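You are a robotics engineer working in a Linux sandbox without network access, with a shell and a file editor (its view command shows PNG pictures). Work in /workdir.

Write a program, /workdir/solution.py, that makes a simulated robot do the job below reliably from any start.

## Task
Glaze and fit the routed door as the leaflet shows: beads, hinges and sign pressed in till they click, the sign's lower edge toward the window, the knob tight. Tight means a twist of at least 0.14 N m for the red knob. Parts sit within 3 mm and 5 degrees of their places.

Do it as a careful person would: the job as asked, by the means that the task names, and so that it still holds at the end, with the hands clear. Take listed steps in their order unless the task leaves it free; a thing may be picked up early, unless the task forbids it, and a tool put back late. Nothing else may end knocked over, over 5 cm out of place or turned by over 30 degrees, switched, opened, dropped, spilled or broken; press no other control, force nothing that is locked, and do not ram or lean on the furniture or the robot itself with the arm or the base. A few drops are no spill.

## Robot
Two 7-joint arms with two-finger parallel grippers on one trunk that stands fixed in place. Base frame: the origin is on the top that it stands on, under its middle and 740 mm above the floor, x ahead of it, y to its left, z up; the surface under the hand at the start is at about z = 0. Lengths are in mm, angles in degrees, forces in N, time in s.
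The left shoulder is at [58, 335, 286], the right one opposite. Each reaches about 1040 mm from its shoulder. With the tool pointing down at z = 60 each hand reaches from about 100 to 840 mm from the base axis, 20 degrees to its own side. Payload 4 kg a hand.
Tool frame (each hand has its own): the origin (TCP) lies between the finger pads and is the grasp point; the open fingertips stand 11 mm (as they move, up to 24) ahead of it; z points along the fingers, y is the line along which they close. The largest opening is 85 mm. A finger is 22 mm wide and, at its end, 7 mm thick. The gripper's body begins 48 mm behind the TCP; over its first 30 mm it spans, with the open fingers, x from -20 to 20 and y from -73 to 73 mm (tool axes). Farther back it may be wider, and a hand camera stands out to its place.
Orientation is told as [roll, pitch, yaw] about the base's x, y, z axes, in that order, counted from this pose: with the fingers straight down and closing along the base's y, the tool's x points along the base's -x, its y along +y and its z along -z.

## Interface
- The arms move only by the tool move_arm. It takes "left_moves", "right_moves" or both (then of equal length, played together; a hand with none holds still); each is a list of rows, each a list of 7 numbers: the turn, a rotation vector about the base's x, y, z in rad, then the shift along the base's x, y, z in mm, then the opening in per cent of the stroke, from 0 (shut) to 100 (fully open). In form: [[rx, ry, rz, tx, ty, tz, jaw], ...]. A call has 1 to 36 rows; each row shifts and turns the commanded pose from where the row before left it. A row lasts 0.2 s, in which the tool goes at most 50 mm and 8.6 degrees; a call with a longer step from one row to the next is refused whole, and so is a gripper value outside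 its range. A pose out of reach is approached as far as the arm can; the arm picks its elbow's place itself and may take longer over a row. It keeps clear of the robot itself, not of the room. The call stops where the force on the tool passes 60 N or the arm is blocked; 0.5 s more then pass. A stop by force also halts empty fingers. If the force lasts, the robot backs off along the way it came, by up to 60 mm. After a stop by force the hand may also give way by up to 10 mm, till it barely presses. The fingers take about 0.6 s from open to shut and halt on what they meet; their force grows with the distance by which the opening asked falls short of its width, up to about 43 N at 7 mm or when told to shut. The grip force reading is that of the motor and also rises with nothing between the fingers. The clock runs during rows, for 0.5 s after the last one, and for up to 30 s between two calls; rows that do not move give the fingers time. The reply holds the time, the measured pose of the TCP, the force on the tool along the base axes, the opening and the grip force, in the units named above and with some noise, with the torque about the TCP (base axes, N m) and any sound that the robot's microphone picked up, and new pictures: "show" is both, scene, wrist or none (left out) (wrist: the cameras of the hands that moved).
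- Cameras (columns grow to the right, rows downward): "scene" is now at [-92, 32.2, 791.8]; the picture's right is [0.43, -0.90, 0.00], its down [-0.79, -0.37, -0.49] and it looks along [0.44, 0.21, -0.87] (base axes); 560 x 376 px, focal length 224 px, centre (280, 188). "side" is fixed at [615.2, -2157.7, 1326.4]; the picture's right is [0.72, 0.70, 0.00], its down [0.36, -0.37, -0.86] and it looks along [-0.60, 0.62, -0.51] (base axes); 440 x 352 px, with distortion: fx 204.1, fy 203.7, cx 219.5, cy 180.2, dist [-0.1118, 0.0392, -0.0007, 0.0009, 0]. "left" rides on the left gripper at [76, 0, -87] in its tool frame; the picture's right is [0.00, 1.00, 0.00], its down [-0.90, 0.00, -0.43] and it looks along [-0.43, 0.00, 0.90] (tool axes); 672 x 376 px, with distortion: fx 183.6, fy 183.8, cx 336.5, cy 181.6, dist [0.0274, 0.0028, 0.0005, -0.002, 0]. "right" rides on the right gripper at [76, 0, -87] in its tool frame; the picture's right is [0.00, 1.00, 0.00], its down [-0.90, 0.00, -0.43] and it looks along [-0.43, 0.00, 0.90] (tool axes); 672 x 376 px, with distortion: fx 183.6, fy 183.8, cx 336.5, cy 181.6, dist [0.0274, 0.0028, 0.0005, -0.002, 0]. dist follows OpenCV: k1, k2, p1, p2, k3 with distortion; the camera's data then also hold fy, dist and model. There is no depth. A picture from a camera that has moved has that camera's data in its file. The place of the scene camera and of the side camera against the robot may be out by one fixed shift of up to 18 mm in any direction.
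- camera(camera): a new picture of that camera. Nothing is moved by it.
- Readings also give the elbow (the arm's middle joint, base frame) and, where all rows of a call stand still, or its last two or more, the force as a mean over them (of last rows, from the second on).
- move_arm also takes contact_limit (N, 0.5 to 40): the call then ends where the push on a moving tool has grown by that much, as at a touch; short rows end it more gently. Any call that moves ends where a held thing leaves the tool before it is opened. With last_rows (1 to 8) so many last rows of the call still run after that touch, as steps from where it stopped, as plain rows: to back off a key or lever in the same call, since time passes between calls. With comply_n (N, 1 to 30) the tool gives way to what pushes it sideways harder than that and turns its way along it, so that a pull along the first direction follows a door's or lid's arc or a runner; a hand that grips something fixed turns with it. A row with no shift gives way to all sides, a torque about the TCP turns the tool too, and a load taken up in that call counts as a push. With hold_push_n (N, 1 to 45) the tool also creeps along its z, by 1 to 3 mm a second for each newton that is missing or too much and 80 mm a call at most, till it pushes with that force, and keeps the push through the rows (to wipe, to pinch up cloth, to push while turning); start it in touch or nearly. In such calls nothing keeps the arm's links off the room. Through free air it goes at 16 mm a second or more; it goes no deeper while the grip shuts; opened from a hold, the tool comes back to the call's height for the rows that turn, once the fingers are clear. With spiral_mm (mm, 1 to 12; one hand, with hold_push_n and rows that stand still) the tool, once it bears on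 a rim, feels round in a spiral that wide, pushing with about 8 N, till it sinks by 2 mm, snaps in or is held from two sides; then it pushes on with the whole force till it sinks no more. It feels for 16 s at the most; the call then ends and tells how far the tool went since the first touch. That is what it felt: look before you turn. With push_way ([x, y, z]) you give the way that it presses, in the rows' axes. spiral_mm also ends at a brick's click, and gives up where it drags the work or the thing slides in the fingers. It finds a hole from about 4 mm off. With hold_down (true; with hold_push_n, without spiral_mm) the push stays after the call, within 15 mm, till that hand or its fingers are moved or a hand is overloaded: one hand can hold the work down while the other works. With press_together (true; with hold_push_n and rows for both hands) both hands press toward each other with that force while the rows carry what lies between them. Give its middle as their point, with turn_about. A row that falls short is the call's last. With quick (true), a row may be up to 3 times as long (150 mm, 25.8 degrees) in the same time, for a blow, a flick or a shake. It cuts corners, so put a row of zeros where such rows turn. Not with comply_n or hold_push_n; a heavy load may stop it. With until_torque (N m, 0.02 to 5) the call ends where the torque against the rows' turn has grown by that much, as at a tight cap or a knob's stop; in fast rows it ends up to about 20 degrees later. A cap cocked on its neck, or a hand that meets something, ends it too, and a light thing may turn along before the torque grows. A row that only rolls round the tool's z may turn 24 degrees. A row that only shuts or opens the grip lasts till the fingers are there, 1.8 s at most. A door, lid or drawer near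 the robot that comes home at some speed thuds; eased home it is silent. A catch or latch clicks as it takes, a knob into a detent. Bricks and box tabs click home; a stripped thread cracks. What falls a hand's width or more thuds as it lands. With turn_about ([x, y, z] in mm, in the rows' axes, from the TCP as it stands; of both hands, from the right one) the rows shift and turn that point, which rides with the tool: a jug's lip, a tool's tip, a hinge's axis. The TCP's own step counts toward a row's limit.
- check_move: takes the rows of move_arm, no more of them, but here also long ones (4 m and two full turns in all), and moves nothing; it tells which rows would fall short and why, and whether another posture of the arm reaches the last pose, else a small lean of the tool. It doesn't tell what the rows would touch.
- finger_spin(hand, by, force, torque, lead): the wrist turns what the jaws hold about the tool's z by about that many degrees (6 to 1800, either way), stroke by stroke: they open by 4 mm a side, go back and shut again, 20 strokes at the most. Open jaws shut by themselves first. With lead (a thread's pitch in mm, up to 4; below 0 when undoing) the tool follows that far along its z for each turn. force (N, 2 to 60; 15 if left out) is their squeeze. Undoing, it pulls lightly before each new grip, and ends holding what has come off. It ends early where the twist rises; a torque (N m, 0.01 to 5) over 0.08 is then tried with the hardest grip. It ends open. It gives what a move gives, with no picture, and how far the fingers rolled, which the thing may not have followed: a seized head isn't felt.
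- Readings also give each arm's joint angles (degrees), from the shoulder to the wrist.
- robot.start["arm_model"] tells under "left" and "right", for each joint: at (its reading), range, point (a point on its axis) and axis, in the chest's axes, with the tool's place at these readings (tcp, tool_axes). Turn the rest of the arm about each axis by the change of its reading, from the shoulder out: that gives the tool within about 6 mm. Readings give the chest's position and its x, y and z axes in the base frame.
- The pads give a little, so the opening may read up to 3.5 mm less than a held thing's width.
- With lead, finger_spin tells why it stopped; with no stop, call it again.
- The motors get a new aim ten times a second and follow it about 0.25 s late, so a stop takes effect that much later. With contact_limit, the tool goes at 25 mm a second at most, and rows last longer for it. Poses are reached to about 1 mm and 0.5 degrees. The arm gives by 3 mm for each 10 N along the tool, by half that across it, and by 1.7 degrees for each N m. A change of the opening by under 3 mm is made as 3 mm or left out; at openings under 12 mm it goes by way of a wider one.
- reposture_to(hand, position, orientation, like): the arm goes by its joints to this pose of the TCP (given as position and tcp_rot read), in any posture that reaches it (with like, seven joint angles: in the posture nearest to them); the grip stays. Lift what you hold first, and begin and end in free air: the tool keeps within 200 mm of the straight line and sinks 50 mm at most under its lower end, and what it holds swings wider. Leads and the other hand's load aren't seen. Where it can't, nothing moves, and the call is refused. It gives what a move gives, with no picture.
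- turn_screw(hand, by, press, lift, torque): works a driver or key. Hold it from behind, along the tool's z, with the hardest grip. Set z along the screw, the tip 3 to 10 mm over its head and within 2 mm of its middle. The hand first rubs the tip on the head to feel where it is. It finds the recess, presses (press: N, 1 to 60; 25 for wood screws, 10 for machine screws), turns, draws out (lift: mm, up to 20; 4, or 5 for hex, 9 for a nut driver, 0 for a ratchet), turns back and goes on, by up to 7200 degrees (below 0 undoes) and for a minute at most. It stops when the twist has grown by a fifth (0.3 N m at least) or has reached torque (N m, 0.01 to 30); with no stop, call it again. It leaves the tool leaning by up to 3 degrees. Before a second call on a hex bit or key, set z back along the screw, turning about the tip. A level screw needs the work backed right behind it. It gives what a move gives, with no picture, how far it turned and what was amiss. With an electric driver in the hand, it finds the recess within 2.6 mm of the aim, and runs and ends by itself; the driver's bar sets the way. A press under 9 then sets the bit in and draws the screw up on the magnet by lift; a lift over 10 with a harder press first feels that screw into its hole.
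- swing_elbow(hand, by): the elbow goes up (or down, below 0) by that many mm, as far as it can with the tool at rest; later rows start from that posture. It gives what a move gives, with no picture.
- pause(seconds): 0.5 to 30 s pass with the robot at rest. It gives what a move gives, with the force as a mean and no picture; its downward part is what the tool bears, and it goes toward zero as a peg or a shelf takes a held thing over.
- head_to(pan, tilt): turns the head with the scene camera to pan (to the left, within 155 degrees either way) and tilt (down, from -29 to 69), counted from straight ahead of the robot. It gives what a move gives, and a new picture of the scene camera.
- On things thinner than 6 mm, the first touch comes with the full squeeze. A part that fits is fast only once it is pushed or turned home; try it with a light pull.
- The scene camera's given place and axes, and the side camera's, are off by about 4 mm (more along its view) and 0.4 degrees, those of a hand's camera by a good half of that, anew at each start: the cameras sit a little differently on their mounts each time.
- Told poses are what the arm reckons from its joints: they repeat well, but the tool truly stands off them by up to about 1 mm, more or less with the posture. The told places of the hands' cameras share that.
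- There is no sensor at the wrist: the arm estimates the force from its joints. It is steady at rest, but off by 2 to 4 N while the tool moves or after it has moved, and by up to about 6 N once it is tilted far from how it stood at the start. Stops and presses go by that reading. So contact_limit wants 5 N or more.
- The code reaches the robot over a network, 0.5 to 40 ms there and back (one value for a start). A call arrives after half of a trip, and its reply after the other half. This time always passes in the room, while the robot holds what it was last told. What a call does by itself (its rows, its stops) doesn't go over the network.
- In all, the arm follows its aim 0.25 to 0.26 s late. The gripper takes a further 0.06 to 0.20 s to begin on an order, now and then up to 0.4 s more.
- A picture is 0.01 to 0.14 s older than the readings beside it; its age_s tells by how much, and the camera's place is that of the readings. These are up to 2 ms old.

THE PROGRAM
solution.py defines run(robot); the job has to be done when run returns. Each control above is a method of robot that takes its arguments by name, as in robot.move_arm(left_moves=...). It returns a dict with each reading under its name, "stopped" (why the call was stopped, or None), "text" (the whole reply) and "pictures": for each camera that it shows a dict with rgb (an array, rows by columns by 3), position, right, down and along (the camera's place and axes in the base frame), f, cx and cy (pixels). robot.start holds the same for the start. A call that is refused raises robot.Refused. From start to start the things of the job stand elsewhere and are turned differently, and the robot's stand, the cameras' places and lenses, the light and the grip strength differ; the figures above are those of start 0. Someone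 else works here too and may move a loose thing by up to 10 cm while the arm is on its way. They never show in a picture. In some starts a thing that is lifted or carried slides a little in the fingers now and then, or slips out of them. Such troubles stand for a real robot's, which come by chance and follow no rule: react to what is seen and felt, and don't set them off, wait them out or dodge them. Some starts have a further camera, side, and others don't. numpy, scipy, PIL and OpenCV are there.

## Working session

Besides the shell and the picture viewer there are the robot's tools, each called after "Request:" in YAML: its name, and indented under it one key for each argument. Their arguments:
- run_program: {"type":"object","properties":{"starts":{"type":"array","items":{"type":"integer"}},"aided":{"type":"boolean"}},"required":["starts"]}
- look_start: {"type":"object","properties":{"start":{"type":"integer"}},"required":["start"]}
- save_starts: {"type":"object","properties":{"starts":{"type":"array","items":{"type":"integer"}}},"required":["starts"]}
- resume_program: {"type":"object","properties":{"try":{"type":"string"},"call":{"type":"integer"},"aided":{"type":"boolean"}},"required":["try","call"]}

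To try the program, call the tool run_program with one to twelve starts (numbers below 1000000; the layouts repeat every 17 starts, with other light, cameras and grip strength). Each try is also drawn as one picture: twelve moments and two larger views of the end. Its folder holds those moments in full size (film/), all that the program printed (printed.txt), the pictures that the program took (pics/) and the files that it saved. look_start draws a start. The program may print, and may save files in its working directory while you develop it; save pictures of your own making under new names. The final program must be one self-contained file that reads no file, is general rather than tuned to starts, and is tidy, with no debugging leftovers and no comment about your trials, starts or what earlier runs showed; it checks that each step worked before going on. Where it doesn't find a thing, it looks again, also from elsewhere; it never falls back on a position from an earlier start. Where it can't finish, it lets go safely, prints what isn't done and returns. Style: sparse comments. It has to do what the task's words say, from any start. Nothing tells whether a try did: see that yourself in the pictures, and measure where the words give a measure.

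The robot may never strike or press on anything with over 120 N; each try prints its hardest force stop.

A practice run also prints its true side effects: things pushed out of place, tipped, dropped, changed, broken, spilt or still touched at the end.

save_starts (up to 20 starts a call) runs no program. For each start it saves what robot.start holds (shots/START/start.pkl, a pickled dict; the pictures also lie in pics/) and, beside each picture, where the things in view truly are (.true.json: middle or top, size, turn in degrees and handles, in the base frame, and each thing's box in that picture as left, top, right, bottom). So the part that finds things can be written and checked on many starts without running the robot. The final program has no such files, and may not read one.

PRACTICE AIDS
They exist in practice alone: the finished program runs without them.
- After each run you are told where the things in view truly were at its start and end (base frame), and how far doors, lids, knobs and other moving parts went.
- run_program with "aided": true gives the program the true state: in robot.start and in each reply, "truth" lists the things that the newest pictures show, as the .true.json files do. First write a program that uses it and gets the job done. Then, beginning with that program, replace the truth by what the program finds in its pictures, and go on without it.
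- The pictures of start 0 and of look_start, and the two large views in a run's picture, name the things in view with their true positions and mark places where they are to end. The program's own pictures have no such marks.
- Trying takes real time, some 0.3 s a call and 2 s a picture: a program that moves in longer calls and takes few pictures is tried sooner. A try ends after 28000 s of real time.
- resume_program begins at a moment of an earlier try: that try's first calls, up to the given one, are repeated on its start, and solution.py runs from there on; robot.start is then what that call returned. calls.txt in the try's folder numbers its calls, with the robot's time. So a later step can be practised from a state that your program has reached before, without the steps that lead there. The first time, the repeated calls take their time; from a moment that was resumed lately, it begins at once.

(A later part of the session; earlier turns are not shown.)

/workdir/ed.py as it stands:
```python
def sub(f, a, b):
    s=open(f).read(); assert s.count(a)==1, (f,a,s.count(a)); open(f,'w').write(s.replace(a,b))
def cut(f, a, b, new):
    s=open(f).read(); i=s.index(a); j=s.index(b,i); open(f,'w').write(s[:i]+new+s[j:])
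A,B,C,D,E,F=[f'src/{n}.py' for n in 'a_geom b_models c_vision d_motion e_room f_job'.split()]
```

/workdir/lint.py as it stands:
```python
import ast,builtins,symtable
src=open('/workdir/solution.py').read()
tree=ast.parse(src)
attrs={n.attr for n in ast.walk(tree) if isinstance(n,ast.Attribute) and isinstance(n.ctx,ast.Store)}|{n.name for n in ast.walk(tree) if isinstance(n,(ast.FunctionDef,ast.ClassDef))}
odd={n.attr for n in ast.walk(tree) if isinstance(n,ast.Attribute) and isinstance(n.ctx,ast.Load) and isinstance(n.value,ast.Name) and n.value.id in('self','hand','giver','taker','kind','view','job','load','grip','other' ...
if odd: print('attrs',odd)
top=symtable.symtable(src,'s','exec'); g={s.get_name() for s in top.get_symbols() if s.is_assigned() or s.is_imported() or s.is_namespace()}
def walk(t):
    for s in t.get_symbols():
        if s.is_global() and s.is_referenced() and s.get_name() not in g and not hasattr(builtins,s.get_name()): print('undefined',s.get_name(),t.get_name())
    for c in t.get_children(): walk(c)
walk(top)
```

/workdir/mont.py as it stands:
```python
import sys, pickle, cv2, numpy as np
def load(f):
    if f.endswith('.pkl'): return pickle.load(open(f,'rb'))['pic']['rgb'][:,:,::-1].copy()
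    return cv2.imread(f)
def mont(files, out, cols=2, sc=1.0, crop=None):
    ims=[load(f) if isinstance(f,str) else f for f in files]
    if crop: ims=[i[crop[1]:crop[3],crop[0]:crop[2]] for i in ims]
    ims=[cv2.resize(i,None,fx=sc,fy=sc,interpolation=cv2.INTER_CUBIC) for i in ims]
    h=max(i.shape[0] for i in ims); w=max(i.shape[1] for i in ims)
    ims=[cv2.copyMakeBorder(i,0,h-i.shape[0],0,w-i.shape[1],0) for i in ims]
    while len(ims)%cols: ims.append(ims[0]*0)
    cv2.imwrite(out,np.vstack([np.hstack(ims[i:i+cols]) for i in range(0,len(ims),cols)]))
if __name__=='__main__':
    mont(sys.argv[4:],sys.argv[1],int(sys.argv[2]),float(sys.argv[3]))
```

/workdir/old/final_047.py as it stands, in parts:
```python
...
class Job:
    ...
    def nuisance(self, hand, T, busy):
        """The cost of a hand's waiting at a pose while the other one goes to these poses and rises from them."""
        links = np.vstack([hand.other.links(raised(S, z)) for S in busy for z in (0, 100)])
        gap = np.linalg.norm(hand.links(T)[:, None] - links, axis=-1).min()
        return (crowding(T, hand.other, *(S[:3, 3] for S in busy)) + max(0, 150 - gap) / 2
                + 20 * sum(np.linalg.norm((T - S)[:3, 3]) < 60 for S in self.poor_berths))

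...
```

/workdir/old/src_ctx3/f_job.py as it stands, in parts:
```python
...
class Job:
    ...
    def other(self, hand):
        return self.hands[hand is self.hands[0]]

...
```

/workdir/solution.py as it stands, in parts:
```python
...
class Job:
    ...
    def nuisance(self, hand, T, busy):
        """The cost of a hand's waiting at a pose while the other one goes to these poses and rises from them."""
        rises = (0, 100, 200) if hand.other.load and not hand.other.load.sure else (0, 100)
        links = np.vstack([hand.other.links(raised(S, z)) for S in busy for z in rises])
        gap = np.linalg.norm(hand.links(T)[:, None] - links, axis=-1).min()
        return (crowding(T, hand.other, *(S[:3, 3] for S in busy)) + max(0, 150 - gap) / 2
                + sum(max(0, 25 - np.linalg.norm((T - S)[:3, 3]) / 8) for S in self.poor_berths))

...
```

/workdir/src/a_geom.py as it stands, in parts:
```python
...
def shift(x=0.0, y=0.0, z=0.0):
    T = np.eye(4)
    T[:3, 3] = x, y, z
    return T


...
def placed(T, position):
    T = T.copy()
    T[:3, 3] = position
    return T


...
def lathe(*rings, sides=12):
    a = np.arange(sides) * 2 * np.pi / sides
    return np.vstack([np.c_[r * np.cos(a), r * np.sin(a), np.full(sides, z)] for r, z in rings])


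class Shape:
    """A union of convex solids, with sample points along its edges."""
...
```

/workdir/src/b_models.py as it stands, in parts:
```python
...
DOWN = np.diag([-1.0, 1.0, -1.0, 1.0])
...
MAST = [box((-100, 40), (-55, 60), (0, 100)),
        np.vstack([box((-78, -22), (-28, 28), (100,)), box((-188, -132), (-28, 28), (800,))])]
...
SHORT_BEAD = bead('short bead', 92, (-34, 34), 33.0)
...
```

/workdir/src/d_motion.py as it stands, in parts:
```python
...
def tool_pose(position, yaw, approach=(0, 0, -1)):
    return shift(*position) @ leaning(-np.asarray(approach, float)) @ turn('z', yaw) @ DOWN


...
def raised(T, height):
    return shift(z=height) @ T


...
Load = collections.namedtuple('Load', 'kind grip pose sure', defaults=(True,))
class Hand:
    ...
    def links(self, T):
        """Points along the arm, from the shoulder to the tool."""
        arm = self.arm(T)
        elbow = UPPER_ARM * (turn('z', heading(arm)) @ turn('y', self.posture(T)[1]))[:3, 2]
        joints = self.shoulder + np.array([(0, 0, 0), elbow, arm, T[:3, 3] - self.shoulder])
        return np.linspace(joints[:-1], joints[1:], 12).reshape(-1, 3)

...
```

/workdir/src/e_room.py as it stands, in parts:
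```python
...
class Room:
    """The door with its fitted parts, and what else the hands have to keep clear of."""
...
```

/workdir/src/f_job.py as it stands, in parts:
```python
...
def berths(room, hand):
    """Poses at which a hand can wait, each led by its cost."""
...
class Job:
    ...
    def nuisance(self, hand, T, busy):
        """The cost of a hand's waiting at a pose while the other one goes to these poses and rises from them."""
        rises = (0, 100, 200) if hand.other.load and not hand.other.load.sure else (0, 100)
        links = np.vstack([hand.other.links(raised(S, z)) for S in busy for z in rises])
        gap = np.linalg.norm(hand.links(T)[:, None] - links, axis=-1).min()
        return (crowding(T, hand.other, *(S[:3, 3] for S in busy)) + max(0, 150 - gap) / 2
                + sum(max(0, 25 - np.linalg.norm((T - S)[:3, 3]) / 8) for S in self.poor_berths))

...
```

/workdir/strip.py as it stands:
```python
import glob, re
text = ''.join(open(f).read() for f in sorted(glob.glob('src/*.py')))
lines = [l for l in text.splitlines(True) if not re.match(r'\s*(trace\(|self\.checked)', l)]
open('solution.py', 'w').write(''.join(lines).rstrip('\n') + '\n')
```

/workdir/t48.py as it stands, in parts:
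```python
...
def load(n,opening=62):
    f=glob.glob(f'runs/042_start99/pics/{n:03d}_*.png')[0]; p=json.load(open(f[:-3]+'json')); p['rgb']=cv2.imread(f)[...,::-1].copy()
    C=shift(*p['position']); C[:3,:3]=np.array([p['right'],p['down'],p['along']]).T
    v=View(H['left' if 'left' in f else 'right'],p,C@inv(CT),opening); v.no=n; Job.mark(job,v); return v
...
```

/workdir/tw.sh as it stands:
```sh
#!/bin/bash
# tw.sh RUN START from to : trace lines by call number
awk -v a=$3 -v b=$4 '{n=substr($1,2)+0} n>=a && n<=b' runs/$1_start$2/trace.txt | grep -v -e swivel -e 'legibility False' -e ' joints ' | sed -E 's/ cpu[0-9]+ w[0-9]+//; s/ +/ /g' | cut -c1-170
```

```bash
cd /workdir; ./tw.sh 049 114 0 420 | cut -c1-130 | grep -v "  check" | head -24; grep -c "  check" runs/049_start114/trace.txt
```

```text
[0 0s] STEP 3 short bead
[0 0s] set down (0, 0) 18.00
[1 0s] check right [241.81 87.5 150.91] lean 18.00 right hand would fall short: row 1 (row 1: the arm would meet the other arm; sh
[2 0s] check right [241.81 87.5 150.91] lean 18.00 right hand would fall short: row 1 (row 1: the arm would meet the other arm; sh
[3 0s] check right [241.81 87.5 150.91] lean 18.00 right hand would fall short: row 1 (row 1: the arm would meet the other arm; sh
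[4 0s] check right [241.81 87.5 150.91] lean 18.00 right hand would fall short: row 1 (row 1: the arm would meet the other arm; sh
[4 0s] set down (0, 30) 18.00
[5 0s] check right [242.81 83.76 150.91] lean 18.00 right hand would fall short: row 1 (row 1: the arm would meet the other arm; s
[6 0s] check right [242.81 83.76 150.91] lean 18.00 right hand would fall short: row 1 (row 1: the arm would meet the other arm; s
[7 0s] check right [242.81 83.76 150.91] lean 18.00 right hand would fall short: row 1 (row 1: the arm would meet the other arm; s
[8 0s] check right [242.81 83.76 150.91] lean 18.00 right hand would fall short: row 1 (row 1: the arm would meet the other arm; s
[8 0s] set down (0, 150) 18.00
[9 0s] check right [255.77 83.76 150.91] lean 18.00 right hand would fall short: row 1 (row 1: the arm would meet the other arm; s
[10 0s] check right [255.77 83.76 150.91] lean 18.00 right hand would fall short: row 1 (row 1: the arm would meet the other arm; 
[11 0s] check right [255.77 83.76 150.91] lean 18.00 right hand would fall short: row 1 (row 1: the arm would meet the other arm; 
[12 0s] check right [255.77 83.76 150.91] lean 18.00 right hand would fall short: row 1 (row 1: the arm would meet the other arm; 
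[12 0s] set down (0, 0) 18.00
[13 0s] check right [211.81 87.5 150.91] lean 18.00 right hand would fall short: row 1 (row 1: the arm would meet the other arm; s
[14 0s] check right [211.81 87.5 150.91] lean 18.00 right hand would fall short: row 1 (row 1: the arm would meet the other arm; s
[15 0s] check right [211.81 87.5 150.91] lean 18.00 right hand would fall short: row 1 (row 1: the arm would meet the other arm; s
[16 0s] check right [211.81 87.5 150.91] lean 18.00 right hand would fall short: row 1 (row 1: the arm would meet the other arm; s
[16 0s] set down (0, 30) 18.00
[17 0s] check right [212.81 83.76 150.91] lean 18.00 right hand would fall short: row 1 (row 1: the arm would meet the other arm; 
[18 0s] check right [212.81 83.76 150.91] lean 18.00 right hand would fall short: row 1 (row 1: the arm would meet the other arm; 
80
```

```bash
cd /workdir && grep -e went -e TROUBLE -e STEP runs/049_start114/trace.txt | cut -c1-110 | head -8; cat > t53.py <<'E'
from off import *
S=pickle.load(open('runs/041_start2001/state3.pkl','rb')); rb=types.SimpleNamespace(start=S['start'])
job=Job(rb); L,R=job.hands
room=job.room=Room.__new__(Room); room.door=S['door']; room.leaflets=S['leaflets']; room.walls=S['walls']; room.relief=None; room.parts=[]
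room.robot=Shape(MAST+[lathe((46,0),(46,340))+(x,y,0) for x,y,_ in (L.shoulder,R.shoulder)],step=100)
P=shift(246.1,299.1,68.3); P[:3,:3]=Rotation.from_euler('xyz',[-.1,17.5,179.9],degrees=True).as_matrix()@DOWN[:3,:3]
def gaps(T): return [round(np.linalg.norm(L.links(T)[:,None]-R.links(raised(P,z)),axis=-1).min()) for z in (0,100,113,160,200)]
T0=tool_pose((140.9,630.7,189.8),15); print('now',gaps(T0))
R.load=Load(SHORT_BEAD,SHORT_BEAD.grips[0],np.eye(4),False); busy=(P,placed(P,(242,87,151)))
seen=set()
for c,T in sorted(((c+job.nuisance(L,T,busy),T) for c,T in berths(room,L)),key=lambda x:x[0]):
    if (k:=tuple(T[:3,3].round())) not in seen and len(seen)<10: seen.add(k); print(round(c,1),T[:3,3].round(),gaps(T),round(job.nuisance(L,T,busy),1))
E
python3 t53.py
```

```text
[0 0s cpu3 w0] STEP 3 short bead
[40 0s cpu7 w0] TROUBLE found no way on with the part in hand
[42 470s cpu7 w0] went left [240.63 642.96 300.  ]
[82 470s cpu11 w1] TROUBLE found no way on with the part in hand
[84 476s cpu11 w1] went left [399.41 669.51 330.  ]
[86 479s cpu11 w1] went right [241.81  87.5  150.91]
[91 491s cpu12 w1] went right [167.58 177.41 130.  ]
[94 494s cpu12 w1] went right [167.58  -2.59 130.  ]
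now [99, 105, 105, 108, 111]
23.9 [241. 643. 300.] [96, 97, 96, 98, 99] 26.9
24.3 [154. 679. 300.] [99, 104, 103, 106, 108] 25.4
25.2 [141. 631. 190.] [99, 105, 105, 108, 111] 25.3
28.0 [216. 600. 190.] [96, 97, 97, 98, 100] 29.9
33.7 [316. 585. 300.] [93, 90, 89, 89, 89] 34.8
37.1 [400. 669. 330.] [89, 94, 95, 102, 107] 30.5
41.7 [281. 550. 190.] [93, 89, 88, 89, 89] 41.7
46.3 [476. 570. 330.] [81, 74, 76, 80, 84] 37.8
48.5 [373. 511. 300.] [91, 83, 82, 81, 79] 47.8
57.4 [330. 486. 190.] [90, 81, 80, 79, 77] 55.5
```

```bash
cd /workdir && cat > e.py <<'E'
from ed import *
sub(F, """        rises = (0, 100, 200) if hand.other.load and not hand.other.load.sure else (0, 100)
        links = np.vstack([hand.other.links(raised(S, z)) for S in busy for z in rises])
""", """        links = np.vstack([hand.other.links(raised(S, z)) for S in busy for z in (0, 100)])
""")
E
python3 e.py && cp -r src old/src_050 && python3 strip.py && python3 lint.py; python3 -m py_compile solution.py; awk 'length>120' solution.py; grep -n -i "trace\|pickle\|open(\|truth\|debug\|checked" solution.py; diff old/final_047.py solution.py; cp solution.py old/final_050.py; md5sum solution.py
```

```text
1274c1274
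<                 + 20 * sum(np.linalg.norm((T - S)[:3, 3]) < 60 for S in self.poor_berths))
---
>                 + sum(max(0, 25 - np.linalg.norm((T - S)[:3, 3]) / 8) for S in self.poor_berths))
84c0f9288c7bd4326cdc97701fe05bb6  solution.py
```

Request:
run_program:
  starts: [117,118,119,120,121,124,126,129,131,133,134,137]

```text
start 117: the program ran to its end; ended at 1043 s after 568 calls; force stops 0; side effects: none; picture: runs/050_start117/film.png
truly, at the start (base frame, mm): window pane middle [712.0, 298.0, 16.0], turned 33.0 degrees; long glazing bead middle [146.0, 14.0, 9.0], turned -34.0 degrees; long glazing bead middle [165.0, 318.0, 6.0], turned 51.0 degrees; short glazing bead middle [306.0, -206.0, 6.0], turned 68.0 degrees; knock-in hinge middle [482.0, 585.0, 13.0], turned -15.0 degrees; knock-in hinge middle [671.0, 539.0, 13.0], turned 42.0 degrees; red knob middle [243.0, -151.0, 16.0], turned -19.0 degrees; leaflet middle [492.0, 9.0, 133.0], turned -135.0 degrees; hinge block middle [643.0, 405.0, 8.0], turned -129.0 degrees; pane rest middle [516.0, 368.0, 7.0], turned -45.0 degrees; routed door frame middle [325.0, 184.0, 21.0], turned -135.0 degrees
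truly, at the end (base frame, mm): window pane middle [325.0, 182.0, 21.0], turned -135.0 degrees; long glazing bead middle [288.0, 220.0, 25.0], turned -135.0 degrees; long glazing bead middle [362.0, 146.0, 25.0], turned -135.0 degrees; short glazing bead middle [262.0, 120.0, 25.0], turned -135.0 degrees; short glazing bead middle [388.0, 246.0, 25.0], turned -135.0 degrees; first aid sign middle [412.0, 270.0, 27.0], turned -135.0 degrees; knock-in hinge middle [446.0, 182.0, 31.0], turned -135.0 degrees; knock-in hinge middle [326.0, 62.0, 31.0], turned -135.0 degrees; red knob middle [269.0, 240.0, 40.0], turned -137.0 degrees; leaflet middle [492.0, 9.0, 133.0], turned -135.0 degrees; end board middle [-4.0, -160.0, 46.0], turned -135.0 degrees; routed door frame middle [325.0, 183.0, 21.0], turned -135.0 degrees; end board middle [-35.0, -191.0, 46.0], turned -135.0 degrees; grooved shelf middle [-66.0, -222.0, 42.0], turned -135.0 degrees; board stand middle [-82.0, -238.0, 15.0], turned -135.0 degrees; grooved shelf middle [-98.0, -253.0, 42.0], turned -135.0 degrees

start 118: the program ran to its end; ended at 1164 s after 617 calls; force stops 0; side effects: none; picture: runs/050_start118/film.png
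truly, at the start (base frame, mm): window pane middle [210.0, 442.0, 22.0], turned -90.0 degrees; long glazing bead middle [175.0, -109.0, 6.0], turned 76.0 degrees; long glazing bead middle [373.0, -103.0, 6.0], turned -175.0 degrees; short glazing bead middle [376.0, -214.0, 6.0], turned 69.0 degrees; short glazing bead middle [285.0, -199.0, 6.0], turned 164.0 degrees; knock-in hinge middle [508.0, 573.0, 13.0], turned 49.0 degrees; knock-in hinge middle [414.0, 591.0, 13.0], turned 106.0 degrees; red knob middle [549.0, -244.0, 16.0], turned -67.0 degrees; leaflet middle [560.0, 155.0, 133.0], turned -85.0 degrees; routed door frame middle [300.0, 160.0, 21.0], turned -90.0 degrees; pane rest middle [231.0, 420.0, 7.0], turned -1.0 degrees; end board middle [310.0, -316.0, 46.0], turned -90.0 degrees; hinge block middle [268.0, 545.0, 8.0], turned -91.0 degrees; end board middle [310.0, -360.0, 46.0], turned -90.0 degrees
truly, at the end (base frame, mm): window pane middle [300.0, 159.0, 21.0], turned -90.0 degrees; long glazing bead middle [352.0, 159.0, 25.0], turned 90.0 degrees; short glazing bead middle [299.0, 70.0, 25.0], turned -90.0 degrees; short glazing bead middle [300.0, 249.0, 25.0], turned 90.0 degrees; first aid sign middle [300.0, 282.0, 27.0], turned -90.0 degrees; knock-in hinge middle [387.0, 244.0, 31.0], turned -90.0 degrees; knock-in hinge middle [386.0, 74.0, 31.0], turned -90.0 degrees; red knob middle [220.0, 160.0, 40.0], turned -151.0 degrees; plain side middle [310.0, -536.0, 41.0], turned 180.0 degrees; hinge side middle [310.0, -485.0, 47.0], turned 180.0 degrees; guard rail middle [150.0, -635.0, 6.0], turned 0.0 degrees; guard rail middle [195.0, -730.0, 6.0], turned 0.0 degrees; grooved shelf middle [310.0, -448.0, 42.0], turned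 -90.0 degrees; guard rail middle [150.0, -825.0, 6.0], turned 0.0 degrees; grooved shelf middle [310.0, -404.0, 42.0], turned -90.0 degrees; board stand middle [310.0, -426.0, 15.0], turned -90.0 degrees

start 119: the program ran to its end; ended at 911 s after 475 calls; force stops 0; side effects: none; picture: runs/050_start119/film.png
truly, at the start (base frame, mm): window pane middle [211.0, 521.0, 16.0], turned -84.0 degrees; long glazing bead middle [381.0, -11.0, 9.0], turned -2.0 degrees; long glazing bead middle [380.0, -44.0, 9.0], turned -2.0 degrees; short glazing bead middle [439.0, -146.0, 6.0], turned -2.0 degrees; short glazing bead middle [146.0, 16.0, 6.0], turned -74.0 degrees; first aid sign middle [349.0, -98.0, 6.0], turned 102.0 degrees; knock-in hinge middle [548.0, 580.0, 13.0], turned 109.0 degrees; red knob middle [201.0, -79.0, 16.0], turned -100.0 degrees; hinge block middle [390.0, 600.0, 8.0], turned -90.0 degrees; routed door frame middle [350.0, 210.0, 21.0], turned -90.0 degrees; pane rest middle [315.0, 509.0, 7.0], turned 11.0 degrees; leaflet middle [615.0, 177.0, 133.0], turned -87.0 degrees; end board middle [360.0, -266.0, 46.0], turned -90.0 degrees; end board middle [360.0, -310.0, 46.0], turned -90.0 degrees; grooved shelf middle [360.0, -354.0, 42.0], turned -90.0 degrees
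truly, at the end (base frame, mm): window pane middle [350.0, 209.0, 21.0], turned 90.0 degrees; long glazing bead middle [298.0, 210.0, 25.0], turned 90.0 degrees; long glazing bead middle [402.0, 209.0, 25.0], turned 90.0 degrees; short glazing bead middle [349.0, 120.0, 25.0], turned -90.0 degrees; short glazing bead middle [351.0, 299.0, 25.0], turned -90.0 degrees; first aid sign middle [351.0, 333.0, 27.0], turned -90.0 degrees; knock-in hinge middle [436.0, 124.0, 31.0], turned -90.0 degrees; red knob middle [270.0, 210.0, 40.0], turned -154.0 degrees; guard rail middle [245.0, -680.0, 6.0], turned 0.0 degrees; guard rail middle [200.0, -585.0, 6.0], turned 0.0 degrees; plain side middle [360.0, -486.0, 41.0], turned 180.0 degrees; guard rail middle [200.0, -775.0, 6.0], turned 0.0 degrees; hinge block middle [390.0, 600.0, 8.0], turned -90.0 degrees; pane rest middle [316.0, 509.0, 7.0], turned 10.0 degrees; hinge side middle [360.0, -435.0, 47.0], turned 180.0 degrees; grooved shelf middle [360.0, -398.0, 42.0], turned -90.0 degrees

start 120: the program ran to its end; ended at 1350 s after 706 calls; force stops 0; side effects: none; picture: runs/050_start120/film.png
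truly, at the start (base frame, mm): window pane middle [115.0, 583.0, 22.0], turned 6.0 degrees; long glazing bead middle [246.0, 120.0, 9.0], turned 2.0 degrees; long glazing bead middle [289.0, 61.0, 9.0], turned -2.0 degrees; short glazing bead middle [470.0, 0.0, 6.0], turned -171.0 degrees; short glazing bead middle [245.0, -38.0, 6.0], turned -59.0 degrees; first aid sign middle [112.0, 52.0, 6.0], turned -109.0 degrees; knock-in hinge middle [298.0, 547.0, 13.0], turned -106.0 degrees; knock-in hinge middle [376.0, 580.0, 13.0], turned 125.0 degrees; red knob middle [375.0, -137.0, 16.0], turned 95.0 degrees; leaflet middle [529.0, -580.0, 133.0], turned -90.0 degrees; hinge side middle [260.0, -335.0, 47.0], turned 180.0 degrees; grooved shelf middle [260.0, -298.0, 42.0], turned -90.0 degrees; plain side middle [260.0, -386.0, 41.0], turned 180.0 degrees; leaflet middle [501.0, 288.0, 133.0], turned -90.0 degrees; grooved shelf middle [260.0, -254.0, 42.0], turned -90.0 degrees; end board middle [260.0, -210.0, 46.0], turned -90.0 degrees
truly, at the end (base frame, mm): window pane middle [249.0, 310.0, 21.0], turned -90.0 degrees; long glazing bead middle [301.0, 310.0, 25.0], turned -90.0 degrees; long glazing bead middle [197.0, 310.0, 25.0], turned -90.0 degrees; short glazing bead middle [249.0, 221.0, 25.0], turned 90.0 degrees; first aid sign middle [249.0, 433.0, 27.0], turned -90.0 degrees; knock-in hinge middle [336.0, 395.0, 31.0], turned -90.0 degrees; knock-in hinge middle [336.0, 225.0, 31.0], turned -90.0 degrees; red knob middle [169.0, 310.0, 40.0], turned -32.0 degrees; hinge block middle [290.0, 700.0, 8.0], turned -90.0 degrees; guard rail middle [145.0, -580.0, 6.0], turned 0.0 degrees; pane rest middle [138.0, 574.0, 7.0], turned 0.0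 degrees; guard rail middle [100.0, -675.0, 6.0], turned 0.0 degrees; door rest middle [260.0, -845.0, 9.0], turned 0.0 degrees; leaflet middle [529.0, -580.0, 133.0], turned -90.0 degrees; guard rail middle [100.0, -485.0, 6.0], turned 0.0 degrees; plain side middle [260.0, -386.0, 41.0], turned 180.0 degrees

start 121: the program ran to its end; ended at 882 s after 461 calls; force stops 0; side effects: none; picture: runs/050_start121/film.png
truly, at the start (base frame, mm): window pane middle [300.0, 463.0, 22.0], turned 3.0 degrees; long glazing bead middle [395.0, 0.0, 9.0], turned -4.0 degrees; long glazing bead middle [390.0, -36.0, 9.0], turned 0.0 degrees; short glazing bead middle [214.0, -143.0, 6.0], turned -158.0 degrees; short glazing bead middle [460.0, -171.0, 6.0], turned 106.0 degrees; first aid sign middle [359.0, -150.0, 6.0], turned 168.0 degrees; knock-in hinge middle [349.0, 628.0, 20.0], turned -128.0 degrees; knock-in hinge middle [436.0, 465.0, 13.0], turned 81.0 degrees; routed door frame middle [350.0, 210.0, 21.0], turned -90.0 degrees; hinge block middle [386.0, 584.0, 8.0], turned -86.0 degrees; leaflet middle [630.0, 178.0, 133.0], turned -91.0 degrees; pane rest middle [300.0, 463.0, 7.0], turned 3.0 degrees; end board middle [360.0, -266.0, 46.0], turned -90.0 degrees; end board middle [360.0, -310.0, 46.0], turned -90.0 degrees
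truly, at the end (base frame, mm): window pane middle [350.0, 209.0, 21.0], turned 90.0 degrees; long glazing bead middle [298.0, 210.0, 25.0], turned 90.0 degrees; long glazing bead middle [402.0, 209.0, 25.0], turned 90.0 degrees; short glazing bead middle [349.0, 120.0, 25.0], turned -90.0 degrees; short glazing bead middle [351.0, 299.0, 25.0], turned 90.0 degrees; first aid sign middle [351.0, 333.0, 27.0], turned -91.0 degrees; knock-in hinge middle [436.0, 124.0, 31.0], turned -91.0 degrees; knock-in hinge middle [437.0, 294.0, 31.0], turned -90.0 degrees; red knob middle [270.0, 210.0, 40.0], turned 179.0 degrees; guard rail middle [245.0, -680.0, 6.0], turned 0.0 degrees; guard rail middle [200.0, -585.0, 6.0], turned 0.0 degrees; plain side middle [360.0, -486.0, 41.0], turned 180.0 degrees; guard rail middle [200.0, -775.0, 6.0], turned 0.0 degrees; hinge block middle [386.0, 584.0, 8.0], turned -86.0 degrees; hinge side middle [360.0, -435.0, 47.0], turned 180.0 degrees; pane rest middle [300.0, 463.0, 7.0], turned 3.0 degrees

start 124: the program ran to its end; ended at 1113 s after 605 calls; force stops 0; side effects: none; picture: runs/050_start124/film.png
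truly, at the start (base frame, mm): window pane middle [250.0, 552.0, 21.0], turned -172.0 degrees; long glazing bead middle [178.0, 350.0, 6.0], turned -97.0 degrees; long glazing bead middle [124.0, 86.0, 6.0], turned -79.0 degrees; short glazing bead middle [308.0, 14.0, 6.0], turned -6.0 degrees; short glazing bead middle [419.0, -56.0, 6.0], turned 83.0 degrees; first aid sign middle [423.0, 73.0, 6.0], turned 112.0 degrees; knock-in hinge middle [214.0, 736.0, 13.0], turned 154.0 degrees; knock-in hinge middle [487.0, 592.0, 13.0], turned 88.0 degrees; red knob middle [230.0, -18.0, 16.0], turned 158.0 degrees; pane rest middle [316.0, 576.0, 7.0], turned 6.0 degrees; end board middle [360.0, -166.0, 46.0], turned -90.0 degrees; routed door frame middle [350.0, 310.0, 21.0], turned -90.0 degrees; end board middle [360.0, -210.0, 46.0], turned -90.0 degrees; hinge block middle [390.0, 700.0, 8.0], turned -90.0 degrees; leaflet middle [613.0, 290.0, 133.0], turned -86.0 degrees; grooved shelf middle [360.0, -254.0, 42.0], turned -90.0 degrees
truly, at the end (base frame, mm): window pane middle [349.0, 310.0, 21.0], turned 90.0 degrees; long glazing bead middle [402.0, 309.0, 25.0], turned -90.0 degrees; long glazing bead middle [297.0, 309.0, 25.0], turned 90.0 degrees; short glazing bead middle [350.0, 398.0, 25.0], turned -90.0 degrees; short glazing bead middle [349.0, 220.0, 25.0], turned 90.0 degrees; first aid sign middle [350.0, 432.0, 27.0], turned -90.0 degrees; knock-in hinge middle [436.0, 224.0, 31.0], turned -90.0 degrees; knock-in hinge middle [436.0, 394.0, 31.0], turned -90.0 degrees; red knob middle [270.0, 309.0, 40.0], turned 33.0 degrees; guard rail middle [200.0, -675.0, 6.0], turned 0.0 degrees; guard rail middle [245.0, -580.0, 6.0], turned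 0.0 degrees; pane rest middle [316.0, 576.0, 7.0], turned 6.0 degrees; hinge block middle [390.0, 700.0, 8.0], turned -90.0 degrees; guard rail middle [200.0, -485.0, 6.0], turned 0.0 degrees; door rest middle [360.0, -845.0, 9.0], turned 0.0 degrees; plain side middle [360.0, -386.0, 41.0], turned 180.0 degrees

start 126: the program ran to its end; ended at 998 s after 518 calls; force stops 0; side effects: none; picture: runs/050_start126/film.png
truly, at the start (base frame, mm): window pane middle [231.0, 429.0, 17.0], turned 4.0 degrees; long glazing bead middle [236.0, -52.0, 6.0], turned -9.0 degrees; long glazing bead middle [463.0, -97.0, 6.0], turned 177.0 degrees; short glazing bead middle [477.0, -247.0, 6.0], turned 114.0 degrees; short glazing bead middle [169.0, -233.0, 6.0], turned -126.0 degrees; first aid sign middle [322.0, -188.0, 6.0], turned -32.0 degrees; knock-in hinge middle [571.0, 506.0, 13.0], turned 111.0 degrees; red knob middle [95.0, -154.0, 16.0], turned 129.0 degrees; leaflet middle [537.0, 195.0, 133.0], turned -90.0 degrees; routed door frame middle [300.0, 160.0, 21.0], turned -90.0 degrees; pane rest middle [352.0, 426.0, 7.0], turned 7.0 degrees; end board middle [310.0, -316.0, 46.0], turned -90.0 degrees; end board middle [310.0, -360.0, 46.0], turned -90.0 degrees; hinge block middle [254.0, 564.0, 8.0], turned -90.0 degrees; grooved shelf middle [310.0, -404.0, 42.0], turned -90.0 degrees
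truly, at the end (base frame, mm): window pane middle [300.0, 159.0, 21.0], turned -90.0 degrees; long glazing bead middle [352.0, 159.0, 25.0], turned 90.0 degrees; long glazing bead middle [248.0, 160.0, 25.0], turned 90.0 degrees; short glazing bead middle [301.0, 249.0, 25.0], turned -90.0 degrees; short glazing bead middle [299.0, 70.0, 25.0], turned 90.0 degrees; first aid sign middle [301.0, 283.0, 27.0], turned -90.0 degrees; knock-in hinge middle [387.0, 244.0, 31.0], turned -90.0 degrees; knock-in hinge middle [386.0, 74.0, 31.0], turned -90.0 degrees; red knob middle [220.0, 160.0, 40.0], turned -122.0 degrees; hinge block middle [254.0, 564.0, 8.0], turned -90.0 degrees; plain side middle [310.0, -536.0, 41.0], turned 180.0 degrees; pane rest middle [352.0, 426.0, 7.0], turned 8.0 degrees; hinge side middle [310.0, -485.0, 47.0], turned 180.0 degrees; guard rail middle [150.0, -635.0, 6.0], turned 0.0 degrees; guard rail middle [195.0, -730.0, 6.0], turned 0.0 degrees; grooved shelf middle [310.0, -448.0, 42.0], turned -90.0 degrees

start 129: the program ran to its end; ended at 1057 s after 578 calls; force stops 0; side effects: none; picture: runs/050_start129/film.png
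truly, at the start (base frame, mm): window pane middle [343.0, 481.0, 22.0], turned -2.0 degrees; long glazing bead middle [286.0, 29.0, 6.0], turned -176.0 degrees; long glazing bead middle [177.0, 287.0, 6.0], turned 80.0 degrees; short glazing bead middle [475.0, -188.0, 6.0], turned 82.0 degrees; short glazing bead middle [421.0, -64.0, 6.0], turned -41.0 degrees; first aid sign middle [275.0, -65.0, 6.0], turned -150.0 degrees; knock-in hinge middle [339.0, 594.0, 13.0], turned 11.0 degrees; knock-in hinge middle [536.0, 638.0, 19.0], turned 94.0 degrees; red knob middle [168.0, -143.0, 16.0], turned 33.0 degrees; pane rest middle [343.0, 481.0, 7.0], turned -2.0 degrees; hinge block middle [455.0, 635.0, 8.0], turned -79.0 degrees; routed door frame middle [350.0, 210.0, 21.0], turned -90.0 degrees; end board middle [360.0, -266.0, 46.0], turned -90.0 degrees; leaflet middle [616.0, 256.0, 133.0], turned -86.0 degrees; end board middle [360.0, -310.0, 46.0], turned -90.0 degrees
truly, at the end (base frame, mm): window pane middle [350.0, 209.0, 21.0], turned 90.0 degrees; long glazing bead middle [402.0, 209.0, 25.0], turned 90.0 degrees; long glazing bead middle [298.0, 209.0, 25.0], turned -90.0 degrees; short glazing bead middle [351.0, 298.0, 25.0], turned -90.0 degrees; short glazing bead middle [350.0, 120.0, 25.0], turned 90.0 degrees; first aid sign middle [351.0, 332.0, 27.0], turned -90.0 degrees; knock-in hinge middle [437.0, 294.0, 31.0], turned -90.0 degrees; knock-in hinge middle [436.0, 124.0, 31.0], turned -91.0 degrees; red knob middle [270.0, 210.0, 40.0], turned 53.0 degrees; guard rail middle [245.0, -680.0, 6.0], turned 0.0 degrees; guard rail middle [200.0, -585.0, 6.0], turned 0.0 degrees; plain side middle [360.0, -486.0, 41.0], turned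 180.0 degrees; guard rail middle [200.0, -775.0, 6.0], turned 0.0 degrees; hinge side middle [360.0, -435.0, 47.0], turned 180.0 degrees; pane rest middle [343.0, 481.0, 7.0], turned -2.0 degrees; hinge block middle [455.0, 635.0, 8.0], turned -79.0 degrees

start 131: the program ran to its end; ended at 1030 s after 534 calls; force stops 0; side effects: none; picture: runs/050_start131/film.png
truly, at the start (base frame, mm): window pane middle [161.0, 697.0, 20.0], turned -68.0 degrees; long glazing bead middle [215.0, -6.0, 6.0], turned 177.0 degrees; long glazing bead middle [55.0, -140.0, 6.0], turned 87.0 degrees; short glazing bead middle [387.0, -46.0, 9.0], turned -82.0 degrees; short glazing bead middle [355.0, -91.0, 6.0], turned -83.0 degrees; first aid sign middle [389.0, -173.0, 6.0], turned 144.0 degrees; knock-in hinge middle [421.0, 501.0, 13.0], turned 35.0 degrees; knock-in hinge middle [404.0, 577.0, 13.0], turned 129.0 degrees; red knob middle [107.0, -92.0, 16.0], turned -82.0 degrees; leaflet middle [511.0, 213.0, 133.0], turned -90.0 degrees; pane rest middle [255.0, 475.0, 7.0], turned 0.0 degrees; routed door frame middle [250.0, 210.0, 21.0], turned -90.0 degrees; hinge block middle [207.0, 643.0, 8.0], turned -82.0 degrees; end board middle [260.0, -266.0, 46.0], turned -90.0 degrees; end board middle [260.0, -310.0, 46.0], turned -90.0 degrees
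truly, at the end (base frame, mm): window pane middle [251.0, 209.0, 21.0], turned -90.0 degrees; long glazing bead middle [302.0, 209.0, 25.0], turned -90.0 degrees; long glazing bead middle [197.0, 209.0, 25.0], turned 90.0 degrees; short glazing bead middle [249.0, 120.0, 25.0], turned -90.0 degrees; short glazing bead middle [250.0, 298.0, 25.0], turned -90.0 degrees; first aid sign middle [250.0, 332.0, 27.0], turned -90.0 degrees; knock-in hinge middle [336.0, 294.0, 31.0], turned -90.0 degrees; knock-in hinge middle [336.0, 124.0, 31.0], turned -91.0 degrees; red knob middle [170.0, 209.0, 40.0], turned 180.0 degrees; hinge block middle [207.0, 643.0, 8.0], turned -82.0 degrees; plain side middle [260.0, -486.0, 41.0], turned 180.0 degrees; guard rail middle [145.0, -680.0, 6.0], turned 0.0 degrees; hinge side middle [260.0, -435.0, 47.0], turned 180.0 degrees; guard rail middle [100.0, -585.0, 6.0], turned 0.0 degrees; pane rest middle [255.0, 475.0, 7.0], turned 0.0 degrees; guard rail middle [100.0, -775.0, 6.0], turned 0.0 degrees

start 133: the program ran to its end; ended at 1154 s after 617 calls; force stops 0; side effects: none; picture: runs/050_start133/film.png
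truly, at the start (base frame, mm): window pane middle [512.0, 569.0, 21.0], turned 177.0 degrees; long glazing bead middle [295.0, 131.0, 6.0], turned -177.0 degrees; long glazing bead middle [340.0, 45.0, 6.0], turned -177.0 degrees; short glazing bead middle [397.0, -33.0, 6.0], turned -113.0 degrees; short glazing bead middle [165.0, -82.0, 6.0], turned 114.0 degrees; first aid sign middle [78.0, 114.0, 6.0], turned 135.0 degrees; knock-in hinge middle [181.0, 402.0, 13.0], turned -86.0 degrees; knock-in hinge middle [307.0, 827.0, 13.0], turned 81.0 degrees; red knob middle [238.0, -18.0, 16.0], turned -86.0 degrees; pane rest middle [447.0, 551.0, 7.0], turned -2.0 degrees; end board middle [360.0, -166.0, 46.0], turned -90.0 degrees; hinge block middle [390.0, 700.0, 8.0], turned -90.0 degrees; leaflet middle [603.0, 225.0, 133.0], turned -87.0 degrees; end board middle [360.0, -210.0, 46.0], turned -90.0 degrees; routed door frame middle [350.0, 310.0, 21.0], turned -90.0 degrees; grooved shelf middle [360.0, -254.0, 42.0], turned -90.0 degrees
truly, at the end (base frame, mm): window pane middle [350.0, 309.0, 21.0], turned 90.0 degrees; long glazing bead middle [402.0, 310.0, 25.0], turned 90.0 degrees; long glazing bead middle [297.0, 310.0, 25.0], turned 90.0 degrees; short glazing bead middle [349.0, 221.0, 25.0], turned -90.0 degrees; short glazing bead middle [350.0, 399.0, 25.0], turned -90.0 degrees; first aid sign middle [350.0, 433.0, 27.0], turned -90.0 degrees; knock-in hinge middle [436.0, 395.0, 31.0], turned -90.0 degrees; knock-in hinge middle [436.0, 225.0, 31.0], turned -90.0 degrees; red knob middle [270.0, 310.0, 40.0], turned 28.0 degrees; guard rail middle [200.0, -675.0, 6.0], turned 0.0 degrees; guard rail middle [245.0, -580.0, 6.0],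 turned 0.0 degrees; hinge block middle [390.0, 700.0, 8.0], turned -90.0 degrees; guard rail middle [200.0, -485.0, 6.0], turned 0.0 degrees; pane rest middle [447.0, 551.0, 7.0], turned -2.0 degrees; door rest middle [360.0, -845.0, 9.0], turned 0.0 degrees; plain side middle [360.0, -386.0, 41.0], turned 180.0 degrees

start 134: the program ran to its end; ended at 1088 s after 598 calls; force stops 0; side effects: none; picture: runs/050_start134/film.png
truly, at the start (base frame, mm): window pane middle [712.0, 298.0, 16.0], turned 33.0 degrees; long glazing bead middle [146.0, 14.0, 9.0], turned -34.0 degrees; long glazing bead middle [165.0, 318.0, 6.0], turned 51.0 degrees; short glazing bead middle [306.0, -206.0, 6.0], turned 68.0 degrees; first aid sign middle [-20.0, 152.0, 6.0], turned -15.0 degrees; knock-in hinge middle [482.0, 585.0, 13.0], turned -15.0 degrees; knock-in hinge middle [671.0, 539.0, 13.0], turned 42.0 degrees; red knob middle [243.0, -151.0, 16.0], turned -19.0 degrees; leaflet middle [492.0, 9.0, 133.0], turned -135.0 degrees; pane rest middle [516.0, 368.0, 7.0], turned -45.0 degrees; routed door frame middle [325.0, 184.0, 21.0], turned -135.0 degrees; hinge block middle [643.0, 405.0, 8.0], turned -129.0 degrees
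truly, at the end (base frame, mm): window pane middle [325.0, 182.0, 21.0], turned -135.0 degrees; long glazing bead middle [288.0, 220.0, 25.0], turned -135.0 degrees; long glazing bead middle [362.0, 146.0, 25.0], turned 45.0 degrees; short glazing bead middle [262.0, 120.0, 25.0], turned 45.0 degrees; short glazing bead middle [388.0, 246.0, 25.0], turned -135.0 degrees; first aid sign middle [412.0, 270.0, 27.0], turned -135.0 degrees; knock-in hinge middle [326.0, 62.0, 31.0], turned -135.0 degrees; knock-in hinge middle [446.0, 182.0, 31.0], turned -135.0 degrees; red knob middle [268.0, 240.0, 40.0], turned -109.0 degrees; leaflet middle [492.0, 9.0, 133.0], turned -135.0 degrees; end board middle [-4.0, -160.0, 46.0], turned -135.0 degrees; routed door frame middle [325.0, 183.0, 21.0], turned -135.0 degrees; end board middle [-35.0, -191.0, 46.0], turned -135.0 degrees; grooved shelf middle [-66.0, -222.0, 42.0], turned -135.0 degrees; board stand middle [-82.0, -238.0, 15.0], turned -135.0 degrees; grooved shelf middle [-98.0, -253.0, 42.0], turned -135.0 degrees

start 137: the program ran to its end; ended at 1951 s after 1174 calls; force stops 0; side effects: none; picture: runs/050_start137/film.png
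truly, at the start (base frame, mm): window pane middle [115.0, 583.0, 22.0], turned 6.0 degrees; long glazing bead middle [246.0, 120.0, 9.0], turned 2.0 degrees; long glazing bead middle [289.0, 61.0, 9.0], turned -2.0 degrees; short glazing bead middle [470.0, 0.0, 6.0], turned -171.0 degrees; short glazing bead middle [245.0, -38.0, 6.0], turned -59.0 degrees; first aid sign middle [112.0, 52.0, 6.0], turned -109.0 degrees; knock-in hinge middle [298.0, 547.0, 13.0], turned -106.0 degrees; knock-in hinge middle [376.0, 580.0, 13.0], turned 125.0 degrees; red knob middle [375.0, -137.0, 16.0], turned 95.0 degrees; leaflet middle [529.0, -580.0, 133.0], turned -90.0 degrees; leaflet middle [501.0, 288.0, 133.0], turned -90.0 degrees; hinge side middle [260.0, -335.0, 47.0], turned 180.0 degrees; grooved shelf middle [260.0, -298.0, 42.0], turned -90.0 degrees; plain side middle [260.0, -386.0, 41.0], turned 180.0 degrees; grooved shelf middle [260.0, -254.0, 42.0], turned -90.0 degrees; end board middle [260.0, -210.0, 46.0], turned -90.0 degrees
truly, at the end (base frame, mm): window pane middle [250.0, 311.0, 21.0], turned -90.0 degrees; long glazing bead middle [303.0, 311.0, 25.0], turned -90.0 degrees; long glazing bead middle [198.0, 311.0, 25.0], turned 90.0 degrees; short glazing bead middle [250.0, 222.0, 25.0], turned 90.0 degrees; short glazing bead middle [251.0, 400.0, 25.0], turned -90.0 degrees; first aid sign middle [251.0, 434.0, 27.0], turned -90.0 degrees; knock-in hinge middle [337.0, 396.0, 31.0], turned -90.0 degrees; knock-in hinge middle [337.0, 226.0, 31.0], turned -90.0 degrees; red knob middle [113.0, 274.0, 14.0], turned -40.0 degrees; hinge block middle [290.0, 700.0, 8.0], turned -90.0 degrees; guard rail middle [145.0, -580.0, 6.0],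 turned 0.0 degrees; pane rest middle [138.0, 574.0, 7.0], turned 0.0 degrees; guard rail middle [100.0, -675.0, 6.0], turned 0.0 degrees; door rest middle [260.0, -845.0, 9.0], turned 0.0 degrees; leaflet middle [529.0, -580.0, 133.0], turned -90.0 degrees; guard rail middle [100.0, -485.0, 6.0], turned 0.0 degrees
Stopped: the knob could not be reached. Not done: knob.
```

```bash
cd /workdir && md5sum solution.py old/final_050.py && wc -l solution.py && ls && ls -d *050* tries/* 2>/dev/null | tail -20; cat pv.py
```

```text
84c0f9288c7bd4326cdc97701fe05bb6  solution.py
84c0f9288c7bd4326cdc97701fe05bb6  old/final_050.py
1860 solution.py
__pycache__
b1.py
ba_door.py
ba_hinge.py
body.py
dev.py
door_ba.npy
e.py
e1.py
e2.py
e3.py
e4.py
e5.py
e6.py
e7.py
e8.py
ed.py
exp.py
fake.py
geo0.py
lib0.py
lint.py
mk.sh
mont.py
off.py
old
pics
pv.py
runs
sfit.py
shots
sm.py
solution.py
src
start0
strip.py
sv.py
t1.py
t10.py
t11.py
t12.py
t13.py
t14.py
t15.py
t16.py
t17.py
t18.py
t19.py
t2.py
t20.py
t21.py
t22.py
t23.py
t24.py
t25.py
t26.py
t27.py
t28.py
t3.py
t30.py
t31.py
t32.py
t33.py
t34.py
t35.py
t36.py
t37.py
t38.py
t39.py
t4.py
t40.py
t41.py
t42.py
t43.py
t44.py
t45.py
t46.py
t47.py
t48.py
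t49.py
t5.py
t50.py
t51.py
t52.py
t53.py
t6.py
t7.py
t8.py
t9.py
tr.py
tw.sh
unused.py
v
import sys,glob,re,cv2
from mont import mont
# pv.py RUN_startN from to cols scale [step]
d,a,b,cols,sc=sys.argv[1],int(sys.argv[2]),int(sys.argv[3]),int(sys.argv[4]),float(sys.argv[5])
fs=sorted((int(re.search(r'pics/(\d+)_',f).group(1)),f) for f in glob.glob(f'runs/{d}/pics/*_[lr]*.png'))
ims=[]
for n,f in [x for x in fs if a<=x[0]<=b][::int(sys.argv[6]) if sys.argv[6:] else 1]:
    im=cv2.imread(f)[20:300,136:536].copy(); cv2.putText(im,f'{n}{f.split("_")[-1][0]}',(3,24),0,.9,(0,255,255),2); ims.append(im)
print(len(ims)); mont(ims,'v/a.png',cols,sc)
```

```bash
cd /workdir && ls runs/050_start137 runs/050_start137/film; cat runs/050_start137/printed.txt; wc -l runs/050_start137/calls.txt; ls runs/050_start137/pics | wc -l; sed -n 500,1174p runs/050_start137/calls.txt | cut -c1-150 | awk 'NR%12==0'
```

```text
runs/050_start137:
calls.txt
film
film.png
pics
printed.txt
solution.py

runs/050_start137/film:
00_0s.png
01_44s.png
02_93s.png
03_177s.png
04_283s.png
05_447s.png
06_650s.png
07_803s.png
08_991s.png
09_1283s.png
10_1605s.png
11_1951s.png
Stopped: the knob could not be reached. Not done: knob.
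1174 runs/050_start137/calls.txt
322
511 800.2 s move_arm
523 814.7 s move_arm
535 837.1 s move_arm
547 861.9 s check_move
559 879.5 s check_move
571 902.2 s move_arm
583 922.2 s move_arm
595 939.0 s check_move
607 961.0 s check_move
619 975.3 s check_move
631 998.5 s move_arm
643 1016.3 s check_move
655 1034.7 s move_arm
667 1048.9 s move_arm
679 1070.2 s move_arm
691 1092.3 s reposture_to
703 1103.9 s move_arm
715 1118.0 s reposture_to
727 1151.8 s reposture_to
739 1170.8 s reposture_to
751 1191.6 s reposture_to
763 1208.2 s reposture_to
775 1218.3 s move_arm
787 1254.6 s check_move
799 1276.9 s move_arm
811 1293.2 s reposture_to
823 1307.8 s reposture_to
835 1344.2 s move_arm
847 1373.8 s check_move
859 1384.2 s move_arm
871 1416.8 s reposture_to
883 1450.4 s move_arm
895 1462.3 s check_move
907 1477.0 s reposture_to
919 1496.4 s reposture_to
931 1510.2 s check_move
943 1525.0 s check_move
955 1556.3 s move_arm
967 1605.4 s move_arm
979 1654.9 s move_arm
991 1674.7 s reposture_to
1003 1686.1 s move_arm
1015 1700.2 s reposture_to
1027 1722.6 s reposture_to
1039 1742.3 s reposture_to
1051 1759.6 s move_arm
1063 1777.0 s check_move
1075 1791.4 s move_arm
1087 1815.5 s reposture_to
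1099 1834.9 s reposture_to
1111 1853.1 s move_arm
1123 1871.1 s swing_elbow
1135 1884.6 s check_move
1147 1908.3 s move_arm
1159 1926.6 s reposture_to
1171 1946.5 s reposture_to
```

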